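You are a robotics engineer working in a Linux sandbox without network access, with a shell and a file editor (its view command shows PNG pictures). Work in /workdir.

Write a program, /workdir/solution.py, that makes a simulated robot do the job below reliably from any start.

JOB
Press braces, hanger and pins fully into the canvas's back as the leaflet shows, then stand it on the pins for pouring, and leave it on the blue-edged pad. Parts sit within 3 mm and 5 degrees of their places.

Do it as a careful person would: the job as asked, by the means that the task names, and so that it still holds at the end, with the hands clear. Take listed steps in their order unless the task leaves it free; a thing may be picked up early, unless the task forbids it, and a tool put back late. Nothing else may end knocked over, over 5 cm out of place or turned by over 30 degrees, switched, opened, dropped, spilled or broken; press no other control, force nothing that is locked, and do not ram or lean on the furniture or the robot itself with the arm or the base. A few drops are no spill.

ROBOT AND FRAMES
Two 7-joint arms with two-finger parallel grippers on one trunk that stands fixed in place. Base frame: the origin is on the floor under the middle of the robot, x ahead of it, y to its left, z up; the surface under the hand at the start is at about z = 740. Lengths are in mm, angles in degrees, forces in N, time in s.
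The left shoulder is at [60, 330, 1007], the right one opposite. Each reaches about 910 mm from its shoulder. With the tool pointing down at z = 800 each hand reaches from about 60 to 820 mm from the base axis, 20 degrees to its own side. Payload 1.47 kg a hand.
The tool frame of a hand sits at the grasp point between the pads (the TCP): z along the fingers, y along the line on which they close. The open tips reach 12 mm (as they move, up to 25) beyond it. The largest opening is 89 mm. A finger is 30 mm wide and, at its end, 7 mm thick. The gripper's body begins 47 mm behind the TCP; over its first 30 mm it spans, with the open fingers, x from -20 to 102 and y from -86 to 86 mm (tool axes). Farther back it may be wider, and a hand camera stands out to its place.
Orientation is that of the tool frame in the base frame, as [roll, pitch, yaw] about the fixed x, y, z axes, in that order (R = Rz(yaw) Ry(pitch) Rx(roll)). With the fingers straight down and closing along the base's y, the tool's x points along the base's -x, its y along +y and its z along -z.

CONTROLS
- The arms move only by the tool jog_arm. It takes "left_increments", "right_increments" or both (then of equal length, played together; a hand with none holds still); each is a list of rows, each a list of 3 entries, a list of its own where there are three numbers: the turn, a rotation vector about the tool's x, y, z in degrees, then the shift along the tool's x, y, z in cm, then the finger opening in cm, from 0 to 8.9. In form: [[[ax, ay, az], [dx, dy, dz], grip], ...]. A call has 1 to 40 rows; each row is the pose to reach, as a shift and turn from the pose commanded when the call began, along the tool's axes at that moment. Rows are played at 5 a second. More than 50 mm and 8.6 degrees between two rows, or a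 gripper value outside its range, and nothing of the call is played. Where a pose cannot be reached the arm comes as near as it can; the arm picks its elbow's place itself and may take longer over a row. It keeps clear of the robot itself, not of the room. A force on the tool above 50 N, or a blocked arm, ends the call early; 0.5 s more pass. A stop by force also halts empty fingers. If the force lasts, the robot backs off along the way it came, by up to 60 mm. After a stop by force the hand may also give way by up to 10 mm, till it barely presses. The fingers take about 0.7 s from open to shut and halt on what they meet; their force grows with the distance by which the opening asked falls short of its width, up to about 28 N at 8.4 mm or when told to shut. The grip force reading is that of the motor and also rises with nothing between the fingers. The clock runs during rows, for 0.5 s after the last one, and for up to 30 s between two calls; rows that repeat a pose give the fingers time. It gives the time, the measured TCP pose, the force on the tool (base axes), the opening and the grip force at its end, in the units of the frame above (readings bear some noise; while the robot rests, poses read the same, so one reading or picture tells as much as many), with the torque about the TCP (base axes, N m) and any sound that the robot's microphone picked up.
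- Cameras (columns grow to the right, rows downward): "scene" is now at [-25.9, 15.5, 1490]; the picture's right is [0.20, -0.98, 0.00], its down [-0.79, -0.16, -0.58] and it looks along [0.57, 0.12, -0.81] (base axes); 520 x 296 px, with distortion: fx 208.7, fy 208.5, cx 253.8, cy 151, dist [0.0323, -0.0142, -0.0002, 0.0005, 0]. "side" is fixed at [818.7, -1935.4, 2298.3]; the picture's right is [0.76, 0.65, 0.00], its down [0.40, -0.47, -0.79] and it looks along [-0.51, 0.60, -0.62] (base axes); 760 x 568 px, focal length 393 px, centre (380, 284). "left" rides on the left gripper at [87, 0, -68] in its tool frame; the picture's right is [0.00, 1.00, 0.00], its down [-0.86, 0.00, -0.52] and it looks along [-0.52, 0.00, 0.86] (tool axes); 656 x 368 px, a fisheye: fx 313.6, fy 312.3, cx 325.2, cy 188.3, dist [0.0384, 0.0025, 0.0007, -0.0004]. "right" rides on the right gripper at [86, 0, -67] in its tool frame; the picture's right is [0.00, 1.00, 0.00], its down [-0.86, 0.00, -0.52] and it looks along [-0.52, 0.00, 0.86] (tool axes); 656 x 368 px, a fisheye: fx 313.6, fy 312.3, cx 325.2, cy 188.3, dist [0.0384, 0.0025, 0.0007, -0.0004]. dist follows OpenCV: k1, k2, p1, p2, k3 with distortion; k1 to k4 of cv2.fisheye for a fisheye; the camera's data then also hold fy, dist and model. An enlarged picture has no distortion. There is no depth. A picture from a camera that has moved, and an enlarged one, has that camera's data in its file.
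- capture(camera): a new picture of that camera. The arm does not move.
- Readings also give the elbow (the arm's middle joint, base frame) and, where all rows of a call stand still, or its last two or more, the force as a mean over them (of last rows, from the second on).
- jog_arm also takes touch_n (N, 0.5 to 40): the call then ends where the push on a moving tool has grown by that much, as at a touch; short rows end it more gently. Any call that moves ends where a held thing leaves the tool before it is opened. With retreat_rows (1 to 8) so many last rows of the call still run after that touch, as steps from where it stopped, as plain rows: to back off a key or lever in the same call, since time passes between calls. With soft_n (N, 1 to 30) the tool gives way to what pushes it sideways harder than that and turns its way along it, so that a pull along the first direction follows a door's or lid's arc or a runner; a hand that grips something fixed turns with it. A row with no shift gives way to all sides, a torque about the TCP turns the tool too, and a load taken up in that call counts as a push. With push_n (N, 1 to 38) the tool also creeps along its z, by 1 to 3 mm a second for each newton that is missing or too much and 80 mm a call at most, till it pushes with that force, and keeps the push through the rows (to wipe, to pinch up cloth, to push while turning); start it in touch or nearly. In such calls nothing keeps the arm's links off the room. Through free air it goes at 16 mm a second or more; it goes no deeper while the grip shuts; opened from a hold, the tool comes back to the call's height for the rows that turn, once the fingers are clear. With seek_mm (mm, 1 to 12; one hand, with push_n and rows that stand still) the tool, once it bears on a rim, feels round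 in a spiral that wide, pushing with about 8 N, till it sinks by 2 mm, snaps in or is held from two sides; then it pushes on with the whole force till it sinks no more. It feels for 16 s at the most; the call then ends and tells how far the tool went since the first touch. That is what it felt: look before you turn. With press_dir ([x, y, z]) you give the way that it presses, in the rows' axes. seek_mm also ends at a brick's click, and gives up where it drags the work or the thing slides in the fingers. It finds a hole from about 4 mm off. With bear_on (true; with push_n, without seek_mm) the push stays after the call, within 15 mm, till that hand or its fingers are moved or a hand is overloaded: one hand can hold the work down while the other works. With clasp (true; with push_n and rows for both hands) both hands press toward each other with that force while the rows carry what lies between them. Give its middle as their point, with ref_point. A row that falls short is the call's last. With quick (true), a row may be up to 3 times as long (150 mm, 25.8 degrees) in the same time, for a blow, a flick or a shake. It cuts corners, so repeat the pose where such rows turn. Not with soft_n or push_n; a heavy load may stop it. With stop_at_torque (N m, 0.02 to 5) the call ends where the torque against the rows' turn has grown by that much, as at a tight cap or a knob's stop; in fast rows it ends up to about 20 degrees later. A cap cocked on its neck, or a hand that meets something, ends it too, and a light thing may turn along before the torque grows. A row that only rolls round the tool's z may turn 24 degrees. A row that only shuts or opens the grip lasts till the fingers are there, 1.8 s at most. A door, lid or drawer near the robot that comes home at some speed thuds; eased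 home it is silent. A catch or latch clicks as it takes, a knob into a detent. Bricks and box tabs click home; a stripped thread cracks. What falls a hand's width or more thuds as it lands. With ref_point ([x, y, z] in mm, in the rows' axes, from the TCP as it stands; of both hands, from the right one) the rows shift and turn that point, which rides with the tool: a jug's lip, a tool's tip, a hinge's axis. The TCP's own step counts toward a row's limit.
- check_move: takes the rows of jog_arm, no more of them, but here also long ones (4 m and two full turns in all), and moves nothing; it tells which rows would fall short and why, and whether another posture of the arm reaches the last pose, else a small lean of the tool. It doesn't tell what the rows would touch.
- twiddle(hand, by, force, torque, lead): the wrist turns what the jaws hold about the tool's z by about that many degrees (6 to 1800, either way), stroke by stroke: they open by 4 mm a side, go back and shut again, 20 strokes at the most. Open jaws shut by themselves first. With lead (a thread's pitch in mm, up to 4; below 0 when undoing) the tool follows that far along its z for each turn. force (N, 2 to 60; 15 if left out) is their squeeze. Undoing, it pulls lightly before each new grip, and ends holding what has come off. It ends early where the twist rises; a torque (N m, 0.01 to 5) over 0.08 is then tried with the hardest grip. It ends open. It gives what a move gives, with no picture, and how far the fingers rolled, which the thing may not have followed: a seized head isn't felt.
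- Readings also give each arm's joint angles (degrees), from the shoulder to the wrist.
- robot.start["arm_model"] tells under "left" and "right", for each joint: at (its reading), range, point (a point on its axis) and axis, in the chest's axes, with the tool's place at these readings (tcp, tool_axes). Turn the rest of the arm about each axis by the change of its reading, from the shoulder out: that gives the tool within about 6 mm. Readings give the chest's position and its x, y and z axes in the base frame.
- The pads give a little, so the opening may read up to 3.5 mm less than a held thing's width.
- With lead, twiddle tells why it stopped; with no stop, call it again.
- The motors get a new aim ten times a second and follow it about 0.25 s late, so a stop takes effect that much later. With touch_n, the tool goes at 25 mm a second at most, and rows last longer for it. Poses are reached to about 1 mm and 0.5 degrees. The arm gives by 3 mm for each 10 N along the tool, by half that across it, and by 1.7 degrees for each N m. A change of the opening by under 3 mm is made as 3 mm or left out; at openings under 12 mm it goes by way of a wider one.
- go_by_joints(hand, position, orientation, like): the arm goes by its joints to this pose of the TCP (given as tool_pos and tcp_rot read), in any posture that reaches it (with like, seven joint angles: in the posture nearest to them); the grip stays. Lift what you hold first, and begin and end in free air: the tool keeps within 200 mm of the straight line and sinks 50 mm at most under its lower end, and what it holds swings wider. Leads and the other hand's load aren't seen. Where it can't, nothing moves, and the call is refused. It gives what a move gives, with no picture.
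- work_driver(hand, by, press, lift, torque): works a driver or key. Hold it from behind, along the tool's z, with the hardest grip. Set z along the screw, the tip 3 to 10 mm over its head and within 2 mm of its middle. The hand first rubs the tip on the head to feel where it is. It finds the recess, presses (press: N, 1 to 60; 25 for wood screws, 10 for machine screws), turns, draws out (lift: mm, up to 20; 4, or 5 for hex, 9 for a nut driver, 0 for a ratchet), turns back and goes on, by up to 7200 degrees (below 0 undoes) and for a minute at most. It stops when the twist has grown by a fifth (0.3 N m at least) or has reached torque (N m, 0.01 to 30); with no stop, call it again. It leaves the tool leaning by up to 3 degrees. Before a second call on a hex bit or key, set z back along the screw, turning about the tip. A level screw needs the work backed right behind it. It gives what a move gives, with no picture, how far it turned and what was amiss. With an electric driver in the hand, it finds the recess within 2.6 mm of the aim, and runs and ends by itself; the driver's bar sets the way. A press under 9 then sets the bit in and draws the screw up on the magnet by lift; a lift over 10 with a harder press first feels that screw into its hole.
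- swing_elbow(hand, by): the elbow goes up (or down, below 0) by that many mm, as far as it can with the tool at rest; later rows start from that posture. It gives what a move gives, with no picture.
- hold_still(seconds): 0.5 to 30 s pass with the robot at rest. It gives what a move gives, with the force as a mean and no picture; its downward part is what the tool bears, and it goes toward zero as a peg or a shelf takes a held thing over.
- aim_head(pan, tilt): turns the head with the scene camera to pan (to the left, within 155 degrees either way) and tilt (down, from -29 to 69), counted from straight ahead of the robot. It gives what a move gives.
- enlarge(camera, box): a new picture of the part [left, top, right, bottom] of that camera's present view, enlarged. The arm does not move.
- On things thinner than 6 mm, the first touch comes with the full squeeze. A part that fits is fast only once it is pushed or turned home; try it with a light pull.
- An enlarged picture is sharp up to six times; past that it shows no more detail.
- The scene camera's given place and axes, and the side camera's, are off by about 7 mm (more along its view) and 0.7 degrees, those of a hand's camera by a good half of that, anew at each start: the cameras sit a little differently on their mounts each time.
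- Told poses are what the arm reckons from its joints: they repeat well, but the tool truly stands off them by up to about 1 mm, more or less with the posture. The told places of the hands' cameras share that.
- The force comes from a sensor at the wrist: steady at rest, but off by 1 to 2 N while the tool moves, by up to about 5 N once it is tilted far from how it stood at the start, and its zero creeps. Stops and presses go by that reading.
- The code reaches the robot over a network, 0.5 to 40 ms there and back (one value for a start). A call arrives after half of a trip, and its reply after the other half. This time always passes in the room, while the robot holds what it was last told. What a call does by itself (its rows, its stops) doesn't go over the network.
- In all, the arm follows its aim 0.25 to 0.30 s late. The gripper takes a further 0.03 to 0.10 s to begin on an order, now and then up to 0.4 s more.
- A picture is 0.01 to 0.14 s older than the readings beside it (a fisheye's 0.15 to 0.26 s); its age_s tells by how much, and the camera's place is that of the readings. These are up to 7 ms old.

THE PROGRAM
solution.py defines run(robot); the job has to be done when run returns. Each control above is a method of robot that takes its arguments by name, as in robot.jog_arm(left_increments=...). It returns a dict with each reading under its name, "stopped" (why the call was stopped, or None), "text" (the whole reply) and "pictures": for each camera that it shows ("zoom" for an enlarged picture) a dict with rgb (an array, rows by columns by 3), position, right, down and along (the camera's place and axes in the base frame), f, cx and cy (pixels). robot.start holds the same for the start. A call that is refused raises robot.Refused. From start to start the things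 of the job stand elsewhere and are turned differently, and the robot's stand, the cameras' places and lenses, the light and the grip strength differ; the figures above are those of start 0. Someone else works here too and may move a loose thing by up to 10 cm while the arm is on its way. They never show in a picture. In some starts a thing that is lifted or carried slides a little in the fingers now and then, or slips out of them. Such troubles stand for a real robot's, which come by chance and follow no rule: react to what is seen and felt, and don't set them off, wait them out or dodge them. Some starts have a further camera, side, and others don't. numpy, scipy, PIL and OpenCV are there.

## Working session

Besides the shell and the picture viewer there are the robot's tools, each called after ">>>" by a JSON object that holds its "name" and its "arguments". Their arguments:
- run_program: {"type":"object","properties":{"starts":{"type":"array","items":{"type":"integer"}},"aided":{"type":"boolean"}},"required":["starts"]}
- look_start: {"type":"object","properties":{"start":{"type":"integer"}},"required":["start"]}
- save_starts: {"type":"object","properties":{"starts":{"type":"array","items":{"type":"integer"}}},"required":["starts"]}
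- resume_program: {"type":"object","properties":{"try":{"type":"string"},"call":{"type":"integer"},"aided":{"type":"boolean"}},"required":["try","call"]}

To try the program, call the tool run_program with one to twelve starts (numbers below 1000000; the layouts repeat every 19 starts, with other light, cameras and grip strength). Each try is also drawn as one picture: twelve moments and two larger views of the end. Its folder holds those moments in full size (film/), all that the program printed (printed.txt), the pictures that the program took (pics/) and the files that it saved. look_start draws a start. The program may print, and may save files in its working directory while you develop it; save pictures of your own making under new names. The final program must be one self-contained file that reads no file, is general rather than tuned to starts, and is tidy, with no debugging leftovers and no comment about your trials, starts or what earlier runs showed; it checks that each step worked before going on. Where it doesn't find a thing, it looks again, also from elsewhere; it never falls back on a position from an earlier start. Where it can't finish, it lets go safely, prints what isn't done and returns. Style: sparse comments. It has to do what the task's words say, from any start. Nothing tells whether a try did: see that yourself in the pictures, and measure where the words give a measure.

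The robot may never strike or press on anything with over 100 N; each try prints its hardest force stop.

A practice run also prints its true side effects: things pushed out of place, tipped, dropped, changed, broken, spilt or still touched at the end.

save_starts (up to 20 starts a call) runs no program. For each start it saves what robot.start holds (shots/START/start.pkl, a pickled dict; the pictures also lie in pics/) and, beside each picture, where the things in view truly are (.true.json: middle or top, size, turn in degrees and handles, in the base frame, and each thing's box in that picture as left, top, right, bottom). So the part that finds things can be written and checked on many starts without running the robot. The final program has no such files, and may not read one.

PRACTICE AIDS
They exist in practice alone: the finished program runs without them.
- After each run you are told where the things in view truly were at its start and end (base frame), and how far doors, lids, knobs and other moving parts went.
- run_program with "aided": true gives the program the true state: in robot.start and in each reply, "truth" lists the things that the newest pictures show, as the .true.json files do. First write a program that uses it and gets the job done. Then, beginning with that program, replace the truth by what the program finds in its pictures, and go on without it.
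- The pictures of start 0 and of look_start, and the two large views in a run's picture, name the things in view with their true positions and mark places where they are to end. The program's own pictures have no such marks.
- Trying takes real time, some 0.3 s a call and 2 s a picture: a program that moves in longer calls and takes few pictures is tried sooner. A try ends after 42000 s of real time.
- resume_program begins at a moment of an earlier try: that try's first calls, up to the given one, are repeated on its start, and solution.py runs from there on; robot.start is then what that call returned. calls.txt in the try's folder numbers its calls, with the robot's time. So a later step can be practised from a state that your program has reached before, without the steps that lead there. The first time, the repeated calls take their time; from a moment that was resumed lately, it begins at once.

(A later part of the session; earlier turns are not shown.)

```bash
cd /workdir; sed -n 80,130p src/c_arm.py; cat src/e_sight_pin.py src/f_bench.py
```

```text
    balls = finger_balls(gap)
    points = placed(balls, np.array([t.p for t in poses]), np.array([t.R for t in poses]))
    return np.min([np.full(len(poses), 99.0)] + [(box_distance(b, points) - balls[:, 3]).min(1) for b in boxes], 0)


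def chosen(things, skip=()):
    """The boxes of all things but those whose names begin in one of these ways."""
    return [box for name, box in things.items() if not name.startswith(skip)]


Load = namedtuple('Load', 'name width put_back')
Plan = namedtuple('Plan', 'number posture cost')


class Hand:
    SAFE = TABLE + 130

    def __init__(self, robot, side, things, readings):
        self.robot, self.side, self.things, self.readings = robot, side, things, readings
        self.sign = 1 if side == 'left' else -1
        start = robot.start
        self.chain = Chain(start['arm_model'][side], Pose(start['chest position'], np.array(start['chest axes']).T))
        self.shoulder = self.chain.points[0]
        self.lens = start['pictures'][side]
        self.correction = Pose()
        self.opening = min(self.gap, OPEN)
        self.settled = True
        self.other = self.load = None
        self.refused = []
        self.rest = Pose(self.shoulder + (240, self.sign * 170, 0), tool_axes(self.sign * 35))
        things[side + ' column'] = Box(Pose(self.shoulder - 100 * Z), np.array([70, 70, 170]))

    def read(self, name):
        return np.array(self.readings[self.side + '_' + name], float)

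    @property
    def pose(self):
        return Pose(self.read('tool_pos'), Rotation.from_euler('xyz', self.read('tcp_rot'), degrees=True).as_matrix())

    @property
    def joints(self):
        return self.read('joint angles')

    @property
    def gap(self):
        return float(self.read('finger_gap'))

    @property
    def force(self):
        return self.read('force')

# A pin's frame: origin under its flange, z toward its head. The profile gives radius and height.
PIN_PROFILE = np.array([(0, 0), (9.1, 0), (9.1, 3.05), (5.95, 5.85), (6.4, 21.8), (10.8, 26.8), (11.2, 31.0),
                        (10.5, 31.75), (0, 31.75)])
PIN_HEIGHT, NEEDLE, HEAD, HEAD_MIDDLE = 31.75, 11.2, 22.4, 29.4
PIN_RIMS = np.array([r * heading(a) + z * Z for r, z in [(0, -NEEDLE), *PIN_PROFILE[[1, 6]]] for a in range(0, 360, 20)])


def redness(rgb):
    red = (rgb[..., 0] - 2 * rgb[..., 1] + rgb[..., 2]) / (rgb[..., 0] + rgb[..., 1] + 25)
    return red - np.median(red[red < 0.2])


def off_pin(points):
    """How far points in a pin's frame lie outside its body."""
    q = np.stack([np.hypot(points[..., 0], points[..., 1]), points[..., 2]], -1)[..., None, :]
    a, step = PIN_PROFILE[:-1], np.diff(PIN_PROFILE, axis=0)
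    share = np.clip(((q - a) * step).sum(-1) / (step ** 2).sum(1), 0, 1)
    distance = np.linalg.norm(q - a - share[..., None] * step, axis=-1).min(-1)
    inside = q[..., 0, 0] < np.interp(q[..., 0, 1], PIN_PROFILE[1:-1, 1], PIN_PROFILE[1:-1, 0], left=-1, right=-1)
    return np.where(inside, -distance, distance)


@lru_cache(maxsize=8)
def red_rims(picture, glint):
    """The rims of red things, and where these are not just the borders of a glint of that many pixels."""
    red = (cv2.GaussianBlur(redness(picture.rgb), (0, 0), 1.0) > 0.11).astype(np.uint8)
    whole = cv2.morphologyEx(red, cv2.MORPH_CLOSE, cv2.getStructuringElement(cv2.MORPH_ELLIPSE, (glint, glint)))
    outside = cv2.dilate(1 - whole, np.ones((3, 3)))
    return cv2.findContours(red, cv2.RETR_EXTERNAL, cv2.CHAIN_APPROX_NONE)[0], outside


def red_rays(picture, place, radius, count):
    """Lines of sight along the rims of red things near a place."""
    scale = picture.f / norm(place - picture.camera.p)
    rims, outside = red_rims(picture, 2 * int(1.2 * scale) + 1)
    rims = [r[:, 0] for r in rims if len(r) > 25 * scale]
    if not rims:
        return np.zeros((0, 3))
    uv = np.vstack(rims)
    tangent = np.vstack([np.roll(r, -3, 0) - np.roll(r, 3, 0) for r in rims]) + 1e-6
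    near = np.linalg.norm(uv - picture.project(place), axis=1) < radius * scale
    keep = np.flatnonzero(near * outside[uv[:, 1], uv[:, 0]] * picture.shows(uv))
    if not len(keep):
        return np.zeros((0, 3))
    keep = keep[::-(-len(keep) // count)]
    uv, tangent = uv[keep], tangent[keep]
    outward = tangent[:, ::-1] * (-1, 1) / np.linalg.norm(tangent, axis=1, keepdims=True)
    span = np.clip(0.6 * scale, 2.5, 4)
    offsets = np.linspace(-span, span, 17)
    probes = uv[:, None] + offsets[:, None] * outward[:, None]
    rgb = picture.sample(probes)
    contrast = rgb[:, :1] - rgb[:, -1:]
    share = np.clip(((rgb - rgb[:, -1:]) * contrast).sum(2) / ((contrast ** 2).sum(2) + 1e-6), 0, 1)
    rays = picture.rays(uv + (span * 17 / 16 * (2 * share.mean(1) - 1))[:, None] * outward)[picture.shows(probes).all(1)]
    return rays / np.linalg.norm(rays, axis=1, keepdims=True)


def pin_misses(pin, eyes, rays):
    """By how much each line of sight misses the pin's rim."""
    eyes, rays = pin.inv()(eyes), rays @ pin.R
    depth = ((Z * PIN_HEIGHT / 2 - eyes) * rays).sum(1)
    for span in (20, 2.5, 0.3):
        depths = depth[:, None] + np.linspace(-span, span, 17)
        off = off_pin(eyes[:, None] + depths[..., None] * rays[:, None])
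        depth = depths[np.arange(len(rays)), off.argmin(1)]
    return off.min(1), eyes + depth[:, None] * rays


def fit_pin(pictures, start, doubt, count=130):
    """Fits a pin to the red rims in the pictures; tells its pose, and the share of those rims that it explains."""
    rays = [red_rays(p, pin_middle(start), 28, count) for p in pictures]
    eyes = np.vstack([np.tile(p.camera.p, (len(r), 1)) for p, r in zip(pictures, rays)])
    rays, doubt, by = np.vstack(rays), np.array(doubt, float), np.zeros(6)
    if len(rays) < 15:
        return start, 0.0

    def pose(by):
        return nudged(Pose(pin_middle(start), start.R), by) @ Pose(-Z * PIN_HEIGHT / 2)

    for reach in (6, 5, 4, 3, 2, 1.5, 1, 1, 0.7, 0.7, 0.5, 0.5):
        miss, touch = pin_misses(pose(by), eyes, rays)
        touch = pose(by)(touch)
        J = (off_pin(np.array([pose(by + 0.05 * d).inv()(touch) for d in np.eye(6)])) - miss).T / 0.05
        w = 1 / (1 + (miss / reach) ** 2) ** 2 / reach ** 2
        by = by - np.linalg.solve(J.T * w @ J + np.diag(doubt ** -2), J.T * w @ miss + by / doubt ** 2)
    miss = pin_misses(pose(by), eyes, rays)[0]
    return pose(by), float(np.mean(np.exp(-(miss / 0.8) ** 2) - (miss < -1.5)))


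def lying_pin(middle, yaw, tilt=86.0):
    """A pin with its head toward the yaw."""
    return Pose(middle, turn(Z, yaw) @ turn(Y, tilt)) @ Pose(-Z * PIN_HEIGHT / 2)


def pin_middle(pin):
    return pin(Z * PIN_HEIGHT / 2)


def hide_pin(picture, pin, margin):
    picture.hide(pin([(HEAD / 2 + margin) * heading(a) + z * Z for a in range(0, 360, 20) for z in (-margin, PIN_HEIGHT + margin)]))


def find_pins(pictures, area):
    """The pins that lie or stand in an area, which has to be in at least two of the pictures; the plainest come first."""
    grid = Grid(area.pose.moved(Z * 11), area.half, 2.0)
    spots, pins = [], []
    for picture in pictures:
        rgb, shown = picture.plan_view(grid)
        red = np.clip(redness(rgb) / 0.3, 0, 1) * shown
        spots += [(score, pose, picture) for score, pose
                  in search_patch(red, grid, within(15, 7), within(20, 14), 26, range(0, 180, 15), 7, 17) if score > 0.35]
    spots.sort(key=lambda spot: -spot[0])
    for least in (0.65, 0.35):
        for _, pose, picture in spots:
            uv = picture.project(pose.p)
            if not picture.shows(uv):
                continue
            starts = [lying_pin(picture.on_level(uv, TABLE + z), pose.yaw + a, tilt)
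                      for z, tilt in ((11, 86), (22, 100)) for a in (0, 180)]
            starts.append(lying_pin(picture.on_level(uv, TABLE + 38), 0, 0))
            pin, share = max((fit_pin(pictures, s, (10, 10, 10, 25, 25, 0.01), 50) for s in starts), key=lambda fit: fit[1])
            dbg('pin', pin_middle(pin), bearing(pin.R[:, 2]), np.degrees(np.arccos(pin.R[2, 2])), share)  #DBG
            if share > least and -6 < pin(PIN_RIMS)[:, 2].min() - TABLE < 32:
                pins.append(pin)
                for other in pictures:
                    hide_pin(other, pin, 0.5)
    return pins


BARE, WHOLE = ('canvas',), ('canvas', 'fitted')


class Bench:
    """The hands, and what is known of the things on the table."""

    def __init__(self, robot):
        self.robot, self.things = robot, {'mast': Box(Pose((-100, 0, 1150)), np.array([75, 75, 450]))}
        self.readings = dict(robot.start, snaps=0)
        self.left, self.right = (Hand(robot, side, self.things, self.readings) for side in ('left', 'right'))
        self.left.other, self.right.other = self.right, self.left
        self.pad = self.canvas = None
        self.scene_error = np.zeros(3)
        self.fitted, self.pins, self.tried = {}, [], []

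    @property
    def snaps(self):
        """How many snaps have been heard in the present step."""
        return self.readings['snaps']

    def boxes(self, but=()):
        return chosen(self.things, but)

    def forget(self, kind):
        for name in [name for name in self.things if name.startswith(kind)]:
            del self.things[name]

    def worn(self, grip):
        """The cost of a grip that is like one that was tried before."""
        return sum(2 * (length < 30) + 2 * (length < 8 and angle < 8) for length, angle in map(grip.apart, self.tried))

    def use(self, hand):
        """Takes the other hand out of the way."""
        hand.other.park()
        return hand

    def put_canvas(self, pose):
        self.canvas = pose
        self.things['canvas cloth'] = Box(pose @ Pose(-Z * (THICK - 1)), np.append(CANVAS, 1))
        for k in range(4):
            a, b = np.roll(CANVAS, k)
            bar = flat(0, 0, 0, 90 * k) @ Pose((0, b - BAR / 2, -THICK / 2))
            self.things['canvas bar %d' % k] = Box(pose @ bar, np.array([a, BAR / 2, THICK / 2]))
        self.forget('fitted')
        for name, box in self.fitted.items():
            self.things['fitted ' + name] = Box(pose @ box.pose, box.half)

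    def hide_fitted(self, picture, kinds, margin):
        for name, box in self.fitted.items():
            if name.startswith(kinds):
                picture.hide((self.canvas @ box.pose)(corners(box.half + margin)))

    def scene_pictures(self):
        """Pictures from the head with the arms out of the way, first as it stands and then turned about."""
        self.left.park()
        self.right.park()
        self.left.wait()
        for pan in (None, 0, 25, -25):
            if pan is not None:
                self.robot.aim_head(pan=pan, tilt=50)
                self.left.wait()
            picture = Picture(self.robot.enlarge(camera='scene', box=[120, 45, 390, 199])['pictures']['zoom'])
            picture.camera = picture.camera.moved(-self.scene_error)
            yield picture

    def spot_canvas(self, picture):
        score, pose = search([picture], Grid(flat(600, 50, BACK, 0), (420, 520), 4), FRAME, range(0, 180, 2))[0]
        return fit_outline([picture], pose, FRAME, (8, 4), step=8)[0] if score > 0.5 else None

    def survey(self):
        for picture in self.scene_pictures():
            score, pad = find_pad(picture)
            canvas, leaflet = self.spot_canvas(picture), find_leaflet(picture, pad)
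            dbg('pad', score, pad, 'canvas', canvas, 'leaflet', leaflet)  #DBG
            if score > 0.08 and canvas and leaflet:
                break
        else:
            raise Trouble('the pad, the canvas and the leaflet were not all found')
        self.pad = fit_outline([picture], pad, PAD_EDGES, (10, 5), step=10)[0]
        self.put_leaflet(leaflet)
        self.put_canvas(canvas)
        pictures = self.calibrate(self.left)
        if norm(canvas.p - self.canvas.p) < 45:
            self.scene_error = canvas.p - self.canvas.p
        self.put_leaflet(leaflet.moved(-self.scene_error))
        self.pad = fit_outline(pictures, self.pad.moved(-self.scene_error), PAD_EDGES, (14, 7, 3), step=10)[0]
        self.pad = flat(*self.pad.p, wrap(self.pad.yaw, 180))

    def put_leaflet(self, foot):
        self.things['leaflet'] = Box(foot @ SHEET @ Pose((0, SHEET_HALF[1], -20)), np.append(SHEET_HALF + 8, 28))

    def open_rings(self):
        return [ring for ring in RINGS if all(box_distance(box, ring) > 1 for box in self.fitted.values())]

    def hanger_side(self, picture, pose):
        """How well the picture shows the hanger, or its holes, where they are on a canvas at that pose."""
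        if 'hanger' in self.fitted:
            return fit_outline([picture], pose @ HANGER_SEAT, rectangle(*HANGER[:2]), (3, 1.2), (2, 2, *FIXED[2:]), 1.5)[1]
        return len(find_rings(picture, pose, 7, HANGER_HOLES)) / 2

    def see_canvas(self, hand):
        """Finds the canvas, which lies on its face, from above."""
        self.use(hand)
        if self.canvas.R[2, 2] < 0.9:
            self.put_canvas(flat(*self.canvas.p[:2], BACK, self.canvas.yaw))
        for attempt in range(4):
            hand.visit(self.canvas.p, 400 + 30 * (attempt % 2), off=2)
            hand.clear_view()
            picture = hand.look(self.canvas(corners(np.append(CANVAS, 0))), 25 + 40 * attempt)
            score, pose = search([picture], Grid(Pose(self.canvas.p), 360, 3), FRAME, range(0, 180, 2))[0]
            pose, _ = fit_outline([picture], pose, FRAME, (6, 3), step=6)
            ways = [pose, pose @ flat(0, 0, 0, 180)]
            sides = [self.hanger_side(picture, way) + 0.05 * way.R[:, 0] @ self.canvas.R[:, 0] for way in ways]
            dbg('canvas', score, pose, sides)  #DBG
            if score > 0.45 and back_up(picture, pose):
                pose, centred = ways[np.argmax(sides)], norm(pose.p - self.canvas.p) < 60
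                sights = find_rings(picture, pose, 7, self.open_rings())
                self.put_canvas(fit_rings(sights, pose) if len(sights) > 2 else pose)
                dbg('   ->', self.canvas, true(self.robot, 'pouring canvas'))  #DBG
                if centred and (np.ptp(sides) > 0.2 or attempt > 1):
                    return picture
            elif not hand.load:
                self.put_canvas(next(filter(None, map(self.spot_canvas, self.scene_pictures())), self.canvas))
        raise Trouble('the canvas was not found')

    def check_canvas(self, picture):
        """Corrects the canvas's place from a close picture; tells whether it was there."""
        self.hide_fitted(picture, ('pin', 'hanger'), 3)
        edges = FRAME + 3 * POCKETS + [edge for brace in (LONG, SHORT) if brace.name in self.fitted
                                       for edge in brace.seat(rectangle(*brace.half[:2]))]
        shifts = [(x, y, 0) for x in (0, -4, 4) for y in (0, -4, 4)]
        pose, share = refit([picture], self.canvas, edges, shifts, (3, 1.5, 1), (4, 4, 0.01, 0.01, 0.01, 1.5), 2.5)
        each_way = [fit_outline([picture], pose, [(a, b) for a, b in edges if abs(a[k] - b[k]) > 1], (1,), FIXED, 1.5)[1]
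                    for k in (0, 1)]
        dbg('check canvas', pose, share, np.round(each_way, 2))  #DBG
        found = share > 0.4 and min(each_way) > 0.25
        if found:
            self.put_canvas(pose)
        return found

    def check_holes(self, picture, holes):
        """Corrects the canvas's place so that these holes lie where a close picture shows them."""
        if not self.check_canvas(picture):
            return False
        found = [(hole, find_ring(picture, self.canvas(hole), 4)) for hole in holes]
        shifts = [picture.on_level(uv, BACK) - self.canvas(hole) for hole, uv in found if uv is not None]
        dbg('holes', shifts)  #DBG
        if shifts:
            self.put_canvas(self.canvas.moved(np.mean(shifts, 0)))
        return bool(shifts)

    def calibrate(self, hand):
        """Learns the camera's seat on the hand from the canvas's rings."""
        for _ in range(3):
            pictures = [self.see_canvas(hand)]
            sights, canvas = find_rings(pictures[0], self.canvas, 7, RINGS), self.canvas
            near = min(canvas(PIN_HOLES), key=lambda p: abs(norm(p - hand.shoulder) - 560))
            for target, distance, azimuth, slant, margin in (
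                    (canvas.p, 330, 80, 0, 220), (near, 170, 80, 0, 25), (near, 170, 0, 30, 25),
                    (near, 170, -80, 0, 25), (canvas.p, 330, -80, 0, 220), (canvas.p, 330, 0, 30, 220)):
                options = [(a, s) for a in (1, 0.75, 0.5, 0.25) for s in (0, 15, 30, -15, -30)]
                hand.begin([[hand.viewpoint(target, distance, bearing(target - hand.shoulder) + a * azimuth, slant + s, 5)]
                            for a, s in options], [3 - 3 * a + abs(s) / 15 for a, s in options], fingers=True)
                pictures.append(hand.look(target, margin))
                sights += find_rings(pictures[-1], canvas, 13, RINGS)
                hand.correction, canvas, agreeing = fit_camera(sights, canvas)
            dbg('calibration', len(sights), hand.correction, canvas, agreeing)  #DBG
            if agreeing >= max(15, 0.8 * len(sights)):
                self.put_canvas(canvas)
                return pictures
            hand.correction = Pose()
        raise Trouble('the %s camera could not be measured' % hand.side)

    def scan(self, hand, area):
        """Pictures from above that show each place of an area of the table twice."""
        self.use(hand)
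        a, b = area.half
        pictures = []
        for x, distance, half in ((-0.46 * a, 320, 0.63 * a), (0.46 * a, 320, 0.63 * a), (0, 430, a)):
            hand.visit(area.pose((x, 0, 0)), distance, off=2)
            hand.clear_view()
            pictures.append(hand.look(area.pose((x, 0, 0) + corners((half, b, 0)))))
            self.hide_fitted(pictures[-1], 'pin', 4)
        return pictures

    def areas(self, side):
        """Where to look for things that belong to one side of the pad: there first, then everywhere else."""
        for y, b in ((340 * side, 200), (0, 250), (600 * side, 150), (-340 * side, 200)):
            middle = self.pad @ Pose((10, y, 0))
            if abs(middle.p[1]) < 800:
                yield self.left if middle.p[1] > 100 else self.right, Box(middle, (270, b))

    def see_brace(self, brace):
        self.things.pop(brace.name, None)
        for hand, area in self.areas(1):
            for shift, distance in ((0, 440), (-100, 380), (100, 380)):
                self.use(hand).visit(area.pose((shift, 0, 0)), distance, off=2)
                hand.clear_view()
                picture = hand.look(area.pose(corners((*area.half, 0))))
                pose, share = find_brace(picture, brace, Grid(area.pose.moved(25 * Z), area.half, 2))
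                if share > 0.65:
                    dbg('   ->', pose, true(self.robot, brace.name))  #DBG
                    self.things[brace.name] = Box(pose @ Pose(-Z * brace.half[2]), brace.half)
                    self.things.setdefault('rest of ' + brace.name, Box(flat(*pose.p[:2], TABLE + 9, pose.yaw), (112, 28, 9)))
                    return pose
        raise Trouble('the %s was not found' % brace.name)

    def see_small_parts(self):
        """Looks over one area after another, notes the loose pins and their block, and yields the pictures."""
        self.put_pins([])
        for k, (hand, area) in enumerate(self.areas(-1)):
            pictures = self.scan(hand, area)
            block = find_block(pictures, area) if k == 0 else None
            if block:
                self.things['block'] = Box(block @ Pose(-Z * BLOCK[2]), BLOCK)
            known = [box.pose.p for name, box in self.things.items() if name.startswith(('loose pin', 'fitted pin'))]
            self.put_pins(self.pins + [p for p in find_pins(pictures, area) if all(norm(pin_middle(p) - k) > 15 for k in known)])
            yield hand, area, pictures

    def put_pins(self, pins):
        self.pins = pins
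        self.forget('loose pin')
        for k, pin in enumerate(pins):
            self.things['loose pin %d' % k] = Box(Pose(pin_middle(pin), pin.R), (9.5, 9.5, PIN_HEIGHT / 2))
```

```bash
cd /workdir; cat src/g_canvas.py src/g_press.py src/h_brace.py
```

```text
def pinch(place, R, gap, depth):
    """The tool pose whose fingertips, at that gap, reach by depth past a place between them."""
    return Pose(place + R[:, 2] * (depth - tip(gap)), R)


def bar_grip(bar, offset, azimuth, lean=0.0):
    """A grip from above across one of the canvas's four bars, in the canvas's frame."""
    place = (offset, CANVAS[1 - bar % 2] - BAR / 2, 3.5 - THICK + 15 * np.sin(np.radians(abs(lean))))
    return flat(0, 0, 0, 90 * bar) @ pinch(np.array(place), tool_axes(azimuth, lean), BAR, 0)


def take_bar(bench, hand, grip, put_back):
    """Grips the canvas, starting from above the grip."""
    hand.grip(BAR + 18)
    before = bench.canvas
    if not bench.check_canvas(hand.look(before(grip.p + 15 * grip.R[:, 2]), 130)) or bench.canvas.apart(before)[0] > 5:
        raise Trouble('the canvas is not where it was')
    pose = bench.canvas @ grip
    hand.go(pose.moved(20 * Z))
    if hand.feel(pose) > 3:
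        raise Trouble('the fingers met something over the canvas')
    hand.take('canvas', BAR, put_back)


def clear_place(bench, yaw, cost):
    """The cheapest place on the pad for the canvas at that yaw that keeps well clear of other things."""
    rim = along_edges(rectangle(*CANVAS, -8), 15)[0]
    boxes = bench.boxes(but=WHOLE)
    nearest = np.abs(PIN_HOLES @ turn(Z, yaw)[0]).max() + 5 - PAD[0]

    def badness(pose):
        room = min(box_distance(box, pose(rim)).min() for box in boxes)
        return max(0, 40 - room) + 10 * max(0, 18 - room) + cost(pose)

    return min((bench.pad @ flat(x, y, THICK, yaw) for x in np.arange(nearest, 1, 10) for y in range(-100, 61, 10)), key=badness)


def work_place(bench, yaw):
    def cost(pose):
        far = np.linalg.norm((pose(PIN_HOLES) - bench.right.shoulder)[:, :2], axis=1).max()
        return max(0, far - 800) / 4 + abs(pose.p[0] - 520) / 20 + abs(pose.p[1] - bench.pad.p[1]) / 20

    return clear_place(bench, yaw, cost)


def carry_canvas(bench, goal):
    """Lifts the canvas by a bar and lays it at the goal; tells whether a hand could do that in one go."""
    start, lift = bench.canvas, 38 * Z
    swing = np.append(bench.pad((-70, 0, 0))[0], goal.p[1:]) + lift
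    twist = wrap(goal.yaw - start.yaw)
    paths = []
    for angle in [twist] + [twist - np.sign(twist) * 360] * (abs(twist) > 150):
        turning = [flat(*swing, start.yaw + a) for a in np.linspace(0, angle, 7)] if abs(angle) > 12 else []
        paths.append([start.moved(60 * Z), start, start.moved(lift), *turning, goal.moved(lift), goal])
    grips = [(bar_grip(bar, s * offset, azimuth, lean), bar % 2 + offset / 50 + abs(lean) / 8)
             for bar in range(4) for offset in ((46, 85), (34, 65))[bar % 2] for s in (1, -1)
             for azimuth in (0, 180) for lean in (0, 15, -15)]
    boxes = bench.boxes(but=BARE)
    options = [(path, grip, cost) for path in paths for grip, cost in grips
               if finger_room([start @ grip, goal @ grip], BAR + 18, boxes).min() > 2]
    for hand in (bench.left, bench.right):
        found = hand.plan([[pose @ grip for pose in path] for path, grip, _ in options], [o[2] for o in options],
                          BAR + 18, skip=WHOLE)
        if found:
            break
    else:
        return False
    path, grip, _ = options[found.number]
    bench.use(hand).travel(path[0] @ grip, found.posture)
    take_bar(bench, hand, grip, lambda: hand.feel(Pose(np.append(hand.pose.p[:2], (start @ grip).p[2]), hand.pose.R), 8))
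    hand.go(*[pose @ grip for pose in path[2:-1]], (goal @ grip).moved(8 * Z), speed=100, spin=25)
    hand.feel(goal @ grip, 8)
    bench.put_canvas(goal)
    hand.grip(BAR + 18)
    hand.go(hand.pose.moved(60 * Z))
    return True


def lay_out_canvas(bench, yaw=90, leeway=15):
    """Brings the canvas to where both hands reach it, lying across in front of the robot."""
    goal = work_place(bench, yaw)
    for _ in range(4):
        bench.see_canvas(bench.left)
        length, angle = bench.canvas.apart(goal)
        dbg('lay out', goal, length, angle)  #DBG
        if length < leeway and angle < leeway / 4:
            return
        stops = sorted((work_place(bench, yaw + a) for a in (90, -90)), key=lambda stop: bench.canvas.apart(stop)[1])
        if not any(carry_canvas(bench, stop) for stop in [goal] + stops):
            break
    raise Trouble('the canvas could not be laid out')


def lowest_finger(pose, gap):
    balls = finger_balls(gap)
    return (pose(balls[:, :3])[:, 2] - balls[:, 3]).min()


def cramped(bench, pose, gap, name):
    """The cost of bringing the open fingers down to a pose round the named thing; high where they would touch."""
    room = finger_room([pose.moved(z * Z) for z in (0, 8, 18)], gap, bench.boxes(but=(name, 'canvas cloth'))).min()
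    return max(0, 6 - room) / 2 if room > 1 and lowest_finger(pose, gap) > TABLE + 0.5 else 99


def approach(bench, hand, options):
    """Brings the hand over the cheapest grip that it has room for and can reach; tells that option.

    An option is the thing's name and pose, the grip in its frame, the width gripped and a cost.
    """
    options = [(cost + crowding + bench.worn(pose @ grip), (name, pose, grip, width)) for name, pose, grip, width, cost in options
               for crowding in [cramped(bench, pose @ grip, width + 9, name)] if crowding < 20]
    options.sort(key=lambda option: option[0])
    for batch in (options[:25], options[25:200]):
        ways = [[(pose @ grip).moved(z * Z) for z in (70, 0)] for _, (_, pose, grip, _) in batch]
        found = batch and hand.plan(ways, [cost for cost, _ in batch], batch[0][1][3] + 9)
        if found:
            bench.tried.append(ways[found.number][1])
            bench.use(hand).travel(ways[found.number][0], found.posture)
            return batch[found.number][1]
    return None


def pinch_at(hand, pose, width, name):
    """Lowers the open fingers round a thing and shuts them on it."""
    def put_back():
        hand.begin([[pose.moved(45 * Z)]])
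        hand.feel(pose, 4)

    hand.go(pose.moved(20 * Z))
    hand.settle(pose.moved(20 * Z), 1)
    if hand.feel(pose, 4) > 2.5:
        raise Trouble('the fingers met something over the ' + name)
    hand.take(name, width, put_back)


def put_aside(bench, hand, points, pitches=(0,)):
    """Lays a small thing, whose outermost points are given in the tool's frame, on a free spot that is easy to reach.

    The hand is turned by one of the pitches about the line on which it closes.
    """
    spots = bench.pad([(x, y, 0) for x in range(-150, 121, 15) for y in range(-440, 100, 15)])
    room = np.min([box_distance(box, spots + 10 * Z) for box in bench.boxes()], 0)
    cost = np.maximum(0, 75 - room) / 8 + np.abs(np.linalg.norm((spots - bench.right.shoulder)[:, :2], axis=1) - 470) / 60
    options = [(k, a, pitch) for k in np.argsort(cost)[:36:6] for a in (0, 50, -50, 100, -100) for pitch in pitches]
    poses = []
    for k, a, pitch in options:
        R = turn(Z, a) @ hand.pose.R @ turn(Y, pitch)
        thing = points @ R.T
        poses.append(Pose(spots[k] - np.append(thing.mean(0)[:2], thing[:, 2].min()), R))
    pose = poses[hand.begin([[p.moved(50 * Z), p] for p in poses], [cost[k] + abs(a) / 100 for k, a, _ in options])]
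    hand.go(pose.moved(15 * Z))
    hand.feel(pose.moved(0.5 * Z), 3)
    hand.release(50)


def fingertips_at(place, azimuth, lean):
    """The pose of a shut hand that bears on a place from above."""
    return Pose(place, tool_axes(azimuth, lean)) @ Pose((13 * np.sign(lean), 0, -tip(0) - 2 * np.tan(np.radians(abs(lean)))))


def bring_fingertips(bench, place, skip):
    """Brings a shut hand over a place, as upright as can be; tells the hand, its azimuth and its lean."""
    for leans in ((0,), (5, 10), (16, 24)):
        options = [(a, lean) for lean in leans for a in (0, -40, 40, -80, 80)]
        for hand in sorted((bench.left, bench.right), key=lambda h: norm(h.pose.p - place) + 2 * norm(h.shoulder - place)):
            out = bearing(place - hand.shoulder)
            poses = [fingertips_at(place, out + a, lean) for a, lean in options]
            found = hand.plan([[pose.moved(40 * Z), pose.moved(-12 * Z)] for pose in poses],
                              [lean / 4 + abs(a) / 200 for a, lean in options], 0, skip)
            if found:
                bench.use(hand).travel(poses[found.number].moved(40 * Z), found.posture)
                return hand, out + options[found.number][0], options[found.number][1]
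    raise Trouble('no hand reaches the place to press')


def press(bench, spot, name):
    """Presses on a spot, given in the canvas's frame, ever harder until the part snaps home; tells how proud it stands."""
    for _ in range(3):
        hand, azimuth, lean = bring_fingertips(bench, bench.canvas(spot), ('canvas', 'fitted ' + name))
        hand.grip(0)
        if bench.check_canvas(hand.look(bench.canvas(spot), 130)):
            break
        bench.see_canvas(hand)
    else:
        raise Trouble('the canvas is not where it was')
    pose = fingertips_at(bench.canvas(spot), azimuth, lean)
    hand.go(pose.moved(15 * Z))
    if hand.move(pose.moved(-5 * Z), speed=20, touch_n=4):
        dbg('press', hand.side, lean, name, spot, hand.pose.p[2] - pose.p[2])  #DBG
        for force in (12, 20, 26, 32, 38, 38):
            if force == 12 or not bench.snaps:
                hand.push(force, [hand.pose] * 10, soft_n=1)
                dbg('   ', force, hand.force, hand.pose.p - pose.p, bench.snaps)  #DBG
    proud = hand.pose.p[2] - pose.p[2]
    hand.ease_off()
    hand.go(pose.moved(40 * Z))
    return proud


def fit(bench, name, lay, spots, box):
    """Lays a part in its seat, unless it lies there already, and presses it until it is heard to snap home."""
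    if name not in bench.fitted and not bench.snaps:
        lay()
    bench.fitted[name] = box
    bench.put_canvas(bench.canvas)
    for spot in spots:
        proud = press(bench, spot, name)
        if bench.snaps:
            return
        if proud < -3.5:
            break
    del bench.fitted[name]
    bench.put_canvas(bench.canvas)
    raise Trouble('the %s did not snap home' % name)


def wiggle(hand, part, force, radius, twist=0.0):
    """Bears down lightly while the held part goes round a widening spiral, so that it drops into its seat."""
    here = hand.pose
    angles, radii = 0.8 * np.arange(39), np.linspace(0.3, 1, 39)
    hand.push(force, [here.swung(turn(Z, twist * r * np.sin(1.7 * a)), part).moved(radius * r * heading(np.degrees(a)))
                      for a, r in zip(angles, radii)] + [here])


def brace_in_view(brace):
    """The edges of a brace's end, and of its sides near that end."""
    a, b, _ = brace.half - 0.15
    return [((a, -b, 0), (a, b, 0))] * 4 + [((a, y, 0), (a - 150, y, 0)) for y in (b, -b)]


def pick_brace(bench, brace):
    """Picks the brace up and brings it over its seat; tells its pose in the hand, and the seat."""
    hand, gap = bench.left, 2 * brace.half[1]
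    lying = bench.see_brace(brace)
    grip = pinch(np.array([brace.half[0] - 70, 0, -8.0]), tool_axes(0), gap, 0)
    ways, ends = [], []
    for start in (lying, lying @ flat(0, 0, 0, 180)):
        for seat in (brace.seat, brace.seat @ flat(0, 0, 0, 180)):
            goal = bench.canvas @ seat
            high = max(start.p[2], BACK + 12) + 22
            near = flat(goal.p[0], start.p[1], high, start.yaw)
            over = flat(*goal.p[:2], high, goal.yaw)
            path = [start.moved(45 * Z), start, flat(*start.p[:2], high, start.yaw), near]
            ways.append([pose @ grip for pose in path + [near.toward(over, k / 5) for k in range(1, 6)] + [goal]])
            ends.append((start, seat))
    k = bench.use(hand).begin(ways, gap=gap + 14)
    (start, seat), way = ends[k], ways[k]
    hand.grip(gap + 14)
    picture = hand.look(start([(brace.half[0] + 15, 0, 0), (brace.half[0] - 130, 0, 0)]), 25)
    seen, share = fit_outline([picture], start, brace_in_view(brace), (4, 2, 1), (4, 3, 3, 0.01, 0.5, 1), 2)
    dbg('pick', start, seen, share)  #DBG
    if share < 0.6:
        raise Trouble('the %s is not where it was' % brace.name)
    pinch_at(hand, seen @ grip, gap, brace.name)
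    held = hand.pose.inv() @ seen
    del bench.things[brace.name]
    hand.go(*way[2:-1], speed=120, spin=30)
    return held, seat


def aim_brace(bench, hand, brace, held, seat):
    """Looks at the held brace and the pocket under its end together; tells its pose in the hand."""
    for attempt in range(2):
        goal = bench.canvas @ seat
        hand.go(goal @ Pose((brace.half[0] + 5 - hand.mount.p[0], 0, 62), tool_axes(0)))
        picture = hand.look(goal([(brace.half[0] + 30, 0, 0), (0, 0, 0)]), 25)
        seen, share = refit([picture], hand.pose @ held, brace_in_view(brace), [(x, 0, 0) for x in (0, -6, 6)],
                            (3, 1.5, 0.8), (5, 1, 1, 0.01, 1, 0.5), 2)
        dbg('held', hand.pose.inv() @ seen, share)  #DBG
        if share < 0.6:
            raise Trouble('the %s has shifted in the fingers' % brace.name)
        held = hand.pose.inv() @ seen
        picture.hide(seen(corners(brace.half + (2, 2, 1)) - Z * brace.half[2]))
        if bench.check_canvas(picture):
            return held
        bench.see_canvas(hand)
    raise Trouble('the pockets for the %s were not found' % brace.name)


def lay_brace(bench, brace):
    hand = bench.left
    held, seat = pick_brace(bench, brace)

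    def height():
        return (hand.pose @ held).p[2] - BACK

    for _ in range(5):
        held = aim_brace(bench, hand, brace, held, seat)
        goal = bench.canvas @ seat @ held.inv()
        hand.go(goal.moved(15 * Z))
        hand.settle(goal.moved(15 * Z), 2)
        hand.feel(goal.moved(2 * Z), 4)
        dbg('lay', height(), hand.read('torque'))  #DBG
        if height() > 3.5:
            wiggle(hand, bench.canvas.p, 5, 2.2, 1.1)
            dbg('wiggled', height(), hand.read('torque'))  #DBG
        if height() < 4.5:
            hand.push(8, [hand.pose] * 5)
            hand.push(1, [hand.pose] * 4)
            hand.release(35)
            return bench.see_canvas(hand)
        hand.go(hand.pose.moved(20 * Z), speed=50)
    raise Trouble('the %s did not go into its pockets' % brace.name)


def fit_brace(bench, brace):
    reach = brace.half[0] - 25
    fit(bench, brace.name, lambda: lay_brace(bench, brace), brace.seat([(x, 0, 0) for x in (28 * (brace is LONG), reach, -reach)]),
        Box(brace.seat @ Pose(-Z * brace.half[2]), brace.half))
```

```bash
cd /workdir; cat src/i_hanger.py src/j_pins.py
```

```text
LENGTH, WIDTH = 2 * HANGER[:2]
HANGER_CORNERS = np.vstack([corners(HANGER * (1, 1, 0.5)) - Z * HANGER[2] / 2, [(x, 0, -HANGER[2] - PRONG) for x in (19, -19)]])


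def see_hanger(bench):
    """Finds the hanger where it lies on its side; tells the pose of the side that is up."""
    bench.things.pop('loose hanger', None)
    for hand, area, pictures in bench.see_small_parts():
        for guess in find_hangers(pictures, area)[:2]:
            hand.visit(guess.p, 170, off=6)
            picture = hand.look(guess.p, 55)
            _, side = search([picture], Grid(Pose(guess.p), 50, 0.6), SIDE_EDGES, range(0, 360, 3), absent=NOT_HANGER)[0]
            side, share = fit_outline([picture], side, SIDE_EDGES + PRONG_EDGES, (1.5, 0.8), (2, 2, 0.01, 0.01, 0.01, 4), 1)
            dbg('hanger', guess, side, share, true(bench.robot, 'sawtooth hanger'))  #DBG
            if share > 0.55:
                bench.things['loose hanger'] = Box(side @ Pose((0, 8, -6)), np.array([24.5, 8, 6]))
                return side
    raise Trouble('the hanger was not found')


def end_grip(azimuth, lean, roll, offset):
    """A grip on the two ends of the lying hanger, in the frame of its upper side."""
    rise = 1.2 + (15 - abs(offset)) * np.sin(np.radians(abs(lean))) + 0.55 * abs(roll)
    R = tool_axes(azimuth, lean) @ turn(X, roll)
    return pinch(np.array([0, 4, rise - WIDTH]), R, LENGTH, 0) @ Pose((offset, 0, 0))


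def take_hanger(bench, hand, side, grip):
    """Grips the hanger by its ends, starting from above the grip; tells its pose in the hand."""
    hand.grip(LENGTH + 11)
    hand.go((side @ grip).moved(40 * Z))
    picture = hand.look(side((0, 4, -6)), 40)
    seen, share = fit_outline([picture], side, SIDE_EDGES + PRONG_EDGES, (2, 1), (2, 2, 0.01, 0.01, 0.01, 4), 1)
    dbg('take hanger', seen, share)  #DBG
    if share < 0.4:
        raise Trouble('the hanger is not where it was')
    pinch_at(hand, side @ grip, LENGTH, 'hanger')
    del bench.things['loose hanger']
    held = hand.pose.inv() @ side @ ON_SIDE
    held.p[1] = 0
    hand.go(hand.pose.moved(40 * Z), speed=100)
    return held


def end_grips(side, leans, rolls):
    return [('loose hanger', side, end_grip(azimuth, lean, roll, offset), LENGTH, abs(offset) / 8 + abs(lean) / 10 + abs(roll) / 2)
            for azimuth in (90, -90) for lean in leans for roll in rolls for offset in (0, 8, -8)]


def pick_hanger(bench):
    """Takes the hanger in the upright right hand, after laying it elsewhere if need be; tells its pose there."""
    for _ in range(3):
        side = see_hanger(bench)
        choice = approach(bench, bench.right, end_grips(side, [0], [0]))
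        if choice:
            return take_hanger(bench, bench.right, *choice[1:3])
        for hand in (bench.right, bench.left):
            choice = approach(bench, hand, end_grips(side, (0, 12, -12, 25, -25, 38, -38), (0, 6, -6)))
            if choice:
                put_aside(bench, hand, take_hanger(bench, hand, *choice[1:3])(HANGER_CORNERS))
                break
    raise Trouble('the hanger could not be picked up')


def held_hanger(hand, held):
    """Looks at the hanger in the left hand; tells its pose there."""
    picture, pose = hand.look(hand.pose(held.p), 34), hand.pose @ held
    a, b, c = HANGER - 0.1
    x = a * np.sign(held.R[0, 0])
    end = [(x, b, 0), (x, b, -c), (x, -b, -c), (x, -b, 0)]
    seen, share = refit([picture], pose, rectangle(a, b) + list(zip(end, end[1:])), [(x, 0, 0) for x in (0, 3, -3, 6, -6)],
                        (2, 1, 0.5), (3, 0.5, 2, 0.5, 3, 0.5), 0.8)
    dbg('held hanger', hand.pose.inv() @ seen, share)  #DBG
    if share < 0.6:
        raise Trouble('the hanger has shifted in the fingers')
    return hand.pose.inv() @ seen @ flat(0, 0, 0, 180 * (toothed(picture, seen) < -0.1))


def toothed(picture, hanger):
    """Above zero if the teeth are on the side that the hanger's y points to."""
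    x = np.arange(-11.4, 11.5, 0.2)
    wave = np.exp(2j * np.pi * x / 5.7)
    swings = []
    for side in (1, -1):
        points = np.stack(np.broadcast_arrays(x, side * np.array([[4.6], [5.0], [5.4]]), 0), -1)
        rgb = np.log(picture.sample(picture.project(hanger(points))) + 12).mean(0)
        swings.append(norm(np.abs(wave @ (rgb - rgb.mean(0)))) / len(x))
    dbg('teeth', swings)  #DBG
    return swings[0] - swings[1]


def hand_over(bench, held):
    """The left hand takes the hanger from the right one, from behind; tells its pose in the left hand."""
    left, right = bench.left, bench.right
    grip = pinch(np.array([6.0, 0, 0]), tool_axes(180), WIDTH, 6.5)
    for roll, yaw in [(r, y) for y in (0, 25, -25, 50, -50) for r in (45, 60, 30)]:
        hanger = Pose(bench.canvas.p + 75 * Z, turn(Z, 180 + yaw) @ turn(X, roll))
        give, take = hanger @ held.inv(), hanger @ grip
        ways = [[pose @ Pose(-Z * back) for back in (90, 0)] for pose in (give, take)]
        plans = [hand.plan([way], gap=70, fingers=True) for hand, way in zip((right, left), ways)]
        if all(plans):
            break
    else:
        raise Trouble('the hands cannot meet')
    dbg('hand over', roll, yaw, plans)  #DBG
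    right.travel(ways[0][0], plans[0].posture)
    left.travel(ways[1][0], plans[1].posture)
    left.grip(WIDTH + 14)
    right.go(give)
    hanger, pictures = right.pose @ held, []
    for back in (60, 25):
        left.go(hanger @ grip @ Pose(-Z * back))
        pictures.append(left.look(hanger.p, 34))
    sides = [((-20, y, 0), (20, y, 0)) for y in (HANGER[1], -HANGER[1])]
    seen, share = refit(pictures, hanger, sides, [(0, y, 0) for y in (0, 3, -3)], (2, 1, 0.5), (0.01, 3, 1, 0.01, 0.01, 1), 0.8)
    teeth = sum(toothed(picture, seen) for picture in pictures)
    dbg('offered', hanger, seen, share, true(bench.robot, 'sawtooth hanger'))  #DBG
    if share < 0.45:
        raise Trouble('the hanger has shifted in the fingers')
    left.go(seen @ grip @ Pose(-Z * 14))
    if left.feel(seen @ grip, 4) > 2.5:
        raise Trouble('the hanger was not handed over')
    held = left.pose.inv() @ seen @ flat(0, 0, 0, 180 * (teeth < 0))
    left.take('hanger', WIDTH, lambda: put_aside(bench, left, held(HANGER_CORNERS)))
    right.grip(LENGTH + 14)
    right.go(right.pose @ Pose(-Z * 90), speed=100)
    return held


def lay_hanger(bench):
    hand = bench.left
    held = hand_over(bench, pick_hanger(bench))
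    bench.use(hand)

    def height():
        return (hand.pose @ held).p[2] - BACK - HANGER[2]

    for _ in range(5):
        held = held_hanger(hand, held)
        goal = bench.canvas @ HANGER_SEAT @ held.inv()
        hand.begin([[goal @ Pose((-35, 0, -45)), goal]], skip=BARE)
        if not bench.check_holes(hand.look(bench.canvas(HANGER_HOLES), 70), HANGER_HOLES):
            bench.see_canvas(hand)
            continue
        held = held_hanger(hand, held)
        goal = bench.canvas @ HANGER_SEAT @ held.inv()
        hand.go(goal.moved(12 * Z))
        hand.settle(goal.moved(12 * Z), 2)
        hand.feel(goal.moved(1.5 * Z), 4)
        dbg('lay', height(), hand.force)  #DBG
        if height() > 4:
            wiggle(hand, bench.canvas(HANGER_SEAT.p), 4, 2.2, 1.5)
            dbg('wiggled', height(), hand.force)  #DBG
        if height() < 4:
            hand.push(4, [hand.pose] * 4, soft_n=1)
            dbg('pushed', height(), hand.force, lowest_finger(hand.pose, WIDTH) - BACK)  #DBG
            hand.shift(Z * max(1.5, BACK + 2 - lowest_finger(hand.pose, WIDTH)))
            return hand.release(35)
        hand.go(hand.pose.moved(25 * Z), speed=50)
    raise Trouble('the hanger did not go into its holes')


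def fit_hanger(bench):
    fit(bench, 'hanger', lambda: lay_hanger(bench), HANGER_SEAT([(x, 0, 0) for x in (0, 19, -19)]),
        Box(HANGER_SEAT @ Pose(-Z * HANGER[2] / 2), HANGER * (1, 1, 0.5)))


def head_grips(pin):
    """Pinches on a pin's head from which it can be set upright: (pose in the pin's frame, width, cost)."""
    down = -pin.R[2]
    if down[2] > 0.85:
        return []
    if down[2] < -0.85:
        rolls = [(a, 0) for a in range(0, 360, 20)]
    else:
        rolls = [(bearing(down) + a, abs(a) / 6) for a in (0, 8, -8, 16, -16)]
    return [(pinch(Z * HEAD_MIDDLE, tool_axes(roll, slant), HEAD, depth) @ Pose((-ahead, 0, 0)), HEAD, cost + extra + (slant < 60))
            for roll, cost in rolls for slant in (65, 55) for ahead, depth, extra in ((6, 7, 0), (9, 5.5, 1.5))]


def any_grips(pin):
    """Grips that are good enough to lay a pin elsewhere: across its head, or from its head to its point."""
    toward, length = bearing(pin.R[:, 2]), PIN_HEIGHT + NEEDLE
    kinds = [(a + b, HEAD_MIDDLE, HEAD, depth, 10, abs(b) / 10 + (7 - depth) / 3)
             for a in (0, 180) for b in (0, 18, -18) for depth in (7, 4)]
    leans = ((0, 0), (0, 1), (0, -1), (20, 0.8), (-20, -0.8))
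    if abs(pin.R[2, 2]) < 0.17:
        kinds += [(a + b, PIN_HEIGHT - length / 2, length, 7, 8, 2 + abs(b) / 4) for a in (90, -90) for b in (0, 8, -8)]
    if pin.R[2, 2] < -0.85:
        kinds, leans = [(a, 2, 2 * PIN_PROFILE[1, 0], 8, 0, 0) for a in range(0, 360, 30)], ((30, 0), (-30, 0))
    grips = []
    for azimuth, middle, width, depth, reach, cost in kinds:
        for lean, offset in leans:
            pose = pinch(pin(Z * middle), tool_axes(toward + azimuth, lean), width, depth) @ Pose((offset * reach, 0, 0))
            grips.append((pin.inv() @ pose, width, cost + abs(offset) / 2 + abs(lean) / 10))
    return grips


def take_pin(bench, hand, name, pin, grip, width):
    """Grips a pin, starting from well above the grip, and lifts it; tells its pose in the hand."""
    pictures = []
    hand.grip(width + 9)
    for height in (70, 30):
        hand.go((pin @ grip).moved(height * Z))
        pictures.append(hand.look(pin_middle(pin), 36))
    seen, share = fit_pin(pictures, pin, (4, 4, 4, 6, 6, 0.01))
    dbg('take pin', pin_middle(pin), pin_middle(seen), pin.apart(seen), share, 'width', width, pin @ grip, seen(PIN_RIMS)[:, 2].min())  #DBG
    if share < 0.3 or norm(pin_middle(seen) - pin_middle(pin)) > 12:
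        raise Trouble('the pin is not where it was')
    hovering, sight = seen(PIN_RIMS)[:, 2].min() - TABLE, pin_middle(seen) - pictures[0].camera.p
    if hovering < 3:
        seen = seen.moved(-sight * hovering / sight[2])
    pose = seen @ grip
    pinch_at(hand, pose.moved(Z * max(0, TABLE + 1 - lowest_finger(pose, width))), width, 'pin')
    del bench.things[name]
    held = hand.pose.inv() @ seen
    hand.go(hand.pose.moved(50 * Z), speed=60)
    return held


def see_pins(bench):
    """Looks about until all pins are accounted for."""
    loose = len(PIN_HOLES) - sum(name.startswith('pin') for name in bench.fitted)
    if not any(len(bench.pins) >= loose for _ in bench.see_small_parts()) and not bench.pins:
        raise Trouble('no loose pin was found')


def pin_grips(bench, grips_of):
    """Grips on the loose pins; any that lie on the canvas come first."""
    pins = list(enumerate(bench.pins))
    astray = [(k, pin) for k, pin in pins if box_distance(bench.things['canvas cloth'], pin_middle(pin) * (1, 1, 0) + TABLE * Z) < 20]
    return [('loose pin %d' % k, pin, *grip) for k, pin in astray or pins for grip in grips_of(pin)]


def pick_pin(bench):
    """Takes a pin in the right hand so that it can be set upright, after laying it elsewhere if need be; tells its pose there."""
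    for _ in range(4):
        choice = approach(bench, bench.right, pin_grips(bench, head_grips))
        if choice:
            take_pin(bench, bench.right, *choice)
            held = choice[2].inv()
            return held @ flat(0, 0, 0, bearing(held.R[1]) + 90)
        for hand in (bench.right, bench.left):
            choice = approach(bench, hand, pin_grips(bench, any_grips))
            if choice:
                put_aside(bench, hand, take_pin(bench, hand, *choice)(PIN_RIMS), (65, -65) if choice[1].R[2, 2] < -0.85 else (0,))
                break
        see_pins(bench)
    raise Trouble('no pin could be picked up')


def held_pin(hand, held):
    """Looks at the pin in the hand, which shows all but its place along its axis; tells its pose there."""
    picture = hand.look(hand.pose(pin_middle(held)), 30)
    starts = [hand.pose @ held.swung(turn(Y, a), held(Z * HEAD_MIDDLE)) for a in (0, 9, -9, 18, -18, 30, -30, 45, -45)]
    seen, share = max((fit_pin([picture], s, (4, 0.7, 0.01, 1.5, 8, 0.01), 200) for s in starts), key=lambda fit: fit[1])
    dbg('held pin', held, hand.pose.inv() @ seen, share, hand.gap)  #DBG
    if share < 0.5:
        raise Trouble('the pin has shifted in the fingers')
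    return hand.pose.inv() @ seen


def hole_ways(bench, hole, held):
    """Ways to bring a held pin home, each from where the camera sees the hole."""
    seats = [flat(*bench.canvas(hole), a) for a in range(0, 360, 15)]
    return [[seat @ Pose((-88, 0, NEEDLE + 32)) @ held.inv(), seat @ held.inv()] for seat in seats]


def lay_pin(bench, hole):
    hand, usual = bench.right, pinch(Z * HEAD_MIDDLE, tool_axes(0, 55), HEAD, 0).inv()
    if not hand.plan(hole_ways(bench, hole, usual)):
        lay_out_canvas(bench, 180)
    see_pins(bench)
    if any(norm(pin.p - bench.canvas(hole) - 5 * Z) < 8 and pin.R[2, 2] > 0.97 for pin in bench.pins):
        return bench.put_pins([])
    held = pick_pin(bench)

    def height():
        return (hand.pose @ held).p[2] - BACK

    for _ in range(5):
        held = held_pin(hand, held)
        hand.begin(hole_ways(bench, hole, held))
        picture = hand.look(bench.canvas(hole), 90)
        held = held_pin(hand, held)
        hide_pin(picture, hand.pose @ held, 1.3)
        if not bench.check_holes(picture, [hole]):
            bench.see_canvas(hand)
            continue
        goal = flat(*bench.canvas(hole), (hand.pose @ held).yaw) @ held.inv()
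        hand.go(goal.moved((NEEDLE + 25) * Z), goal.moved((NEEDLE + 9) * Z), speed=80)
        hand.settle(goal.moved((NEEDLE + 9) * Z), 2)
        hand.feel(goal.moved(1.5 * Z), 3)
        dbg('lay', height(), hand.force, goal.inv() @ hand.pose)  #DBG
        if height() > 10:
            wiggle(hand, bench.canvas(hole), 2, 1.8)
            dbg('wiggled', height(), hand.force)  #DBG
        for force in (8, 12):
            if height() > 5:
                hand.push(force, [hand.pose] * 8, soft_n=1)
                dbg('pushed', height(), hand.force, goal.inv() @ hand.pose)  #DBG
        hand.push(1, [hand.pose] * 5, soft_n=1)
        held = held_pin(hand, held)
        pin = hand.pose @ held
        dbg('set', pin.inv()(bench.canvas(hole)), np.degrees(np.arccos(pin.R[2, 2])))  #DBG
        if height() < 7.5 and pin.R[2, 2] > 0.985 and norm(pin.inv()(bench.canvas(hole))[:2]) < 2.5:
            return hand.release(45)
        hand.go(hand.pose.moved(30 * Z), speed=50)
    raise Trouble('the pin did not go into its hole')


def fit_corner(bench, number):
    hole = PIN_HOLES[number]
    fit(bench, 'pin %d' % number, lambda: lay_pin(bench, hole), [hole + Z * PIN_HEIGHT] * 2,
        Box(Pose(hole + Z * PIN_HEIGHT / 2), np.array([HEAD, HEAD, PIN_HEIGHT]) / 2))
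```

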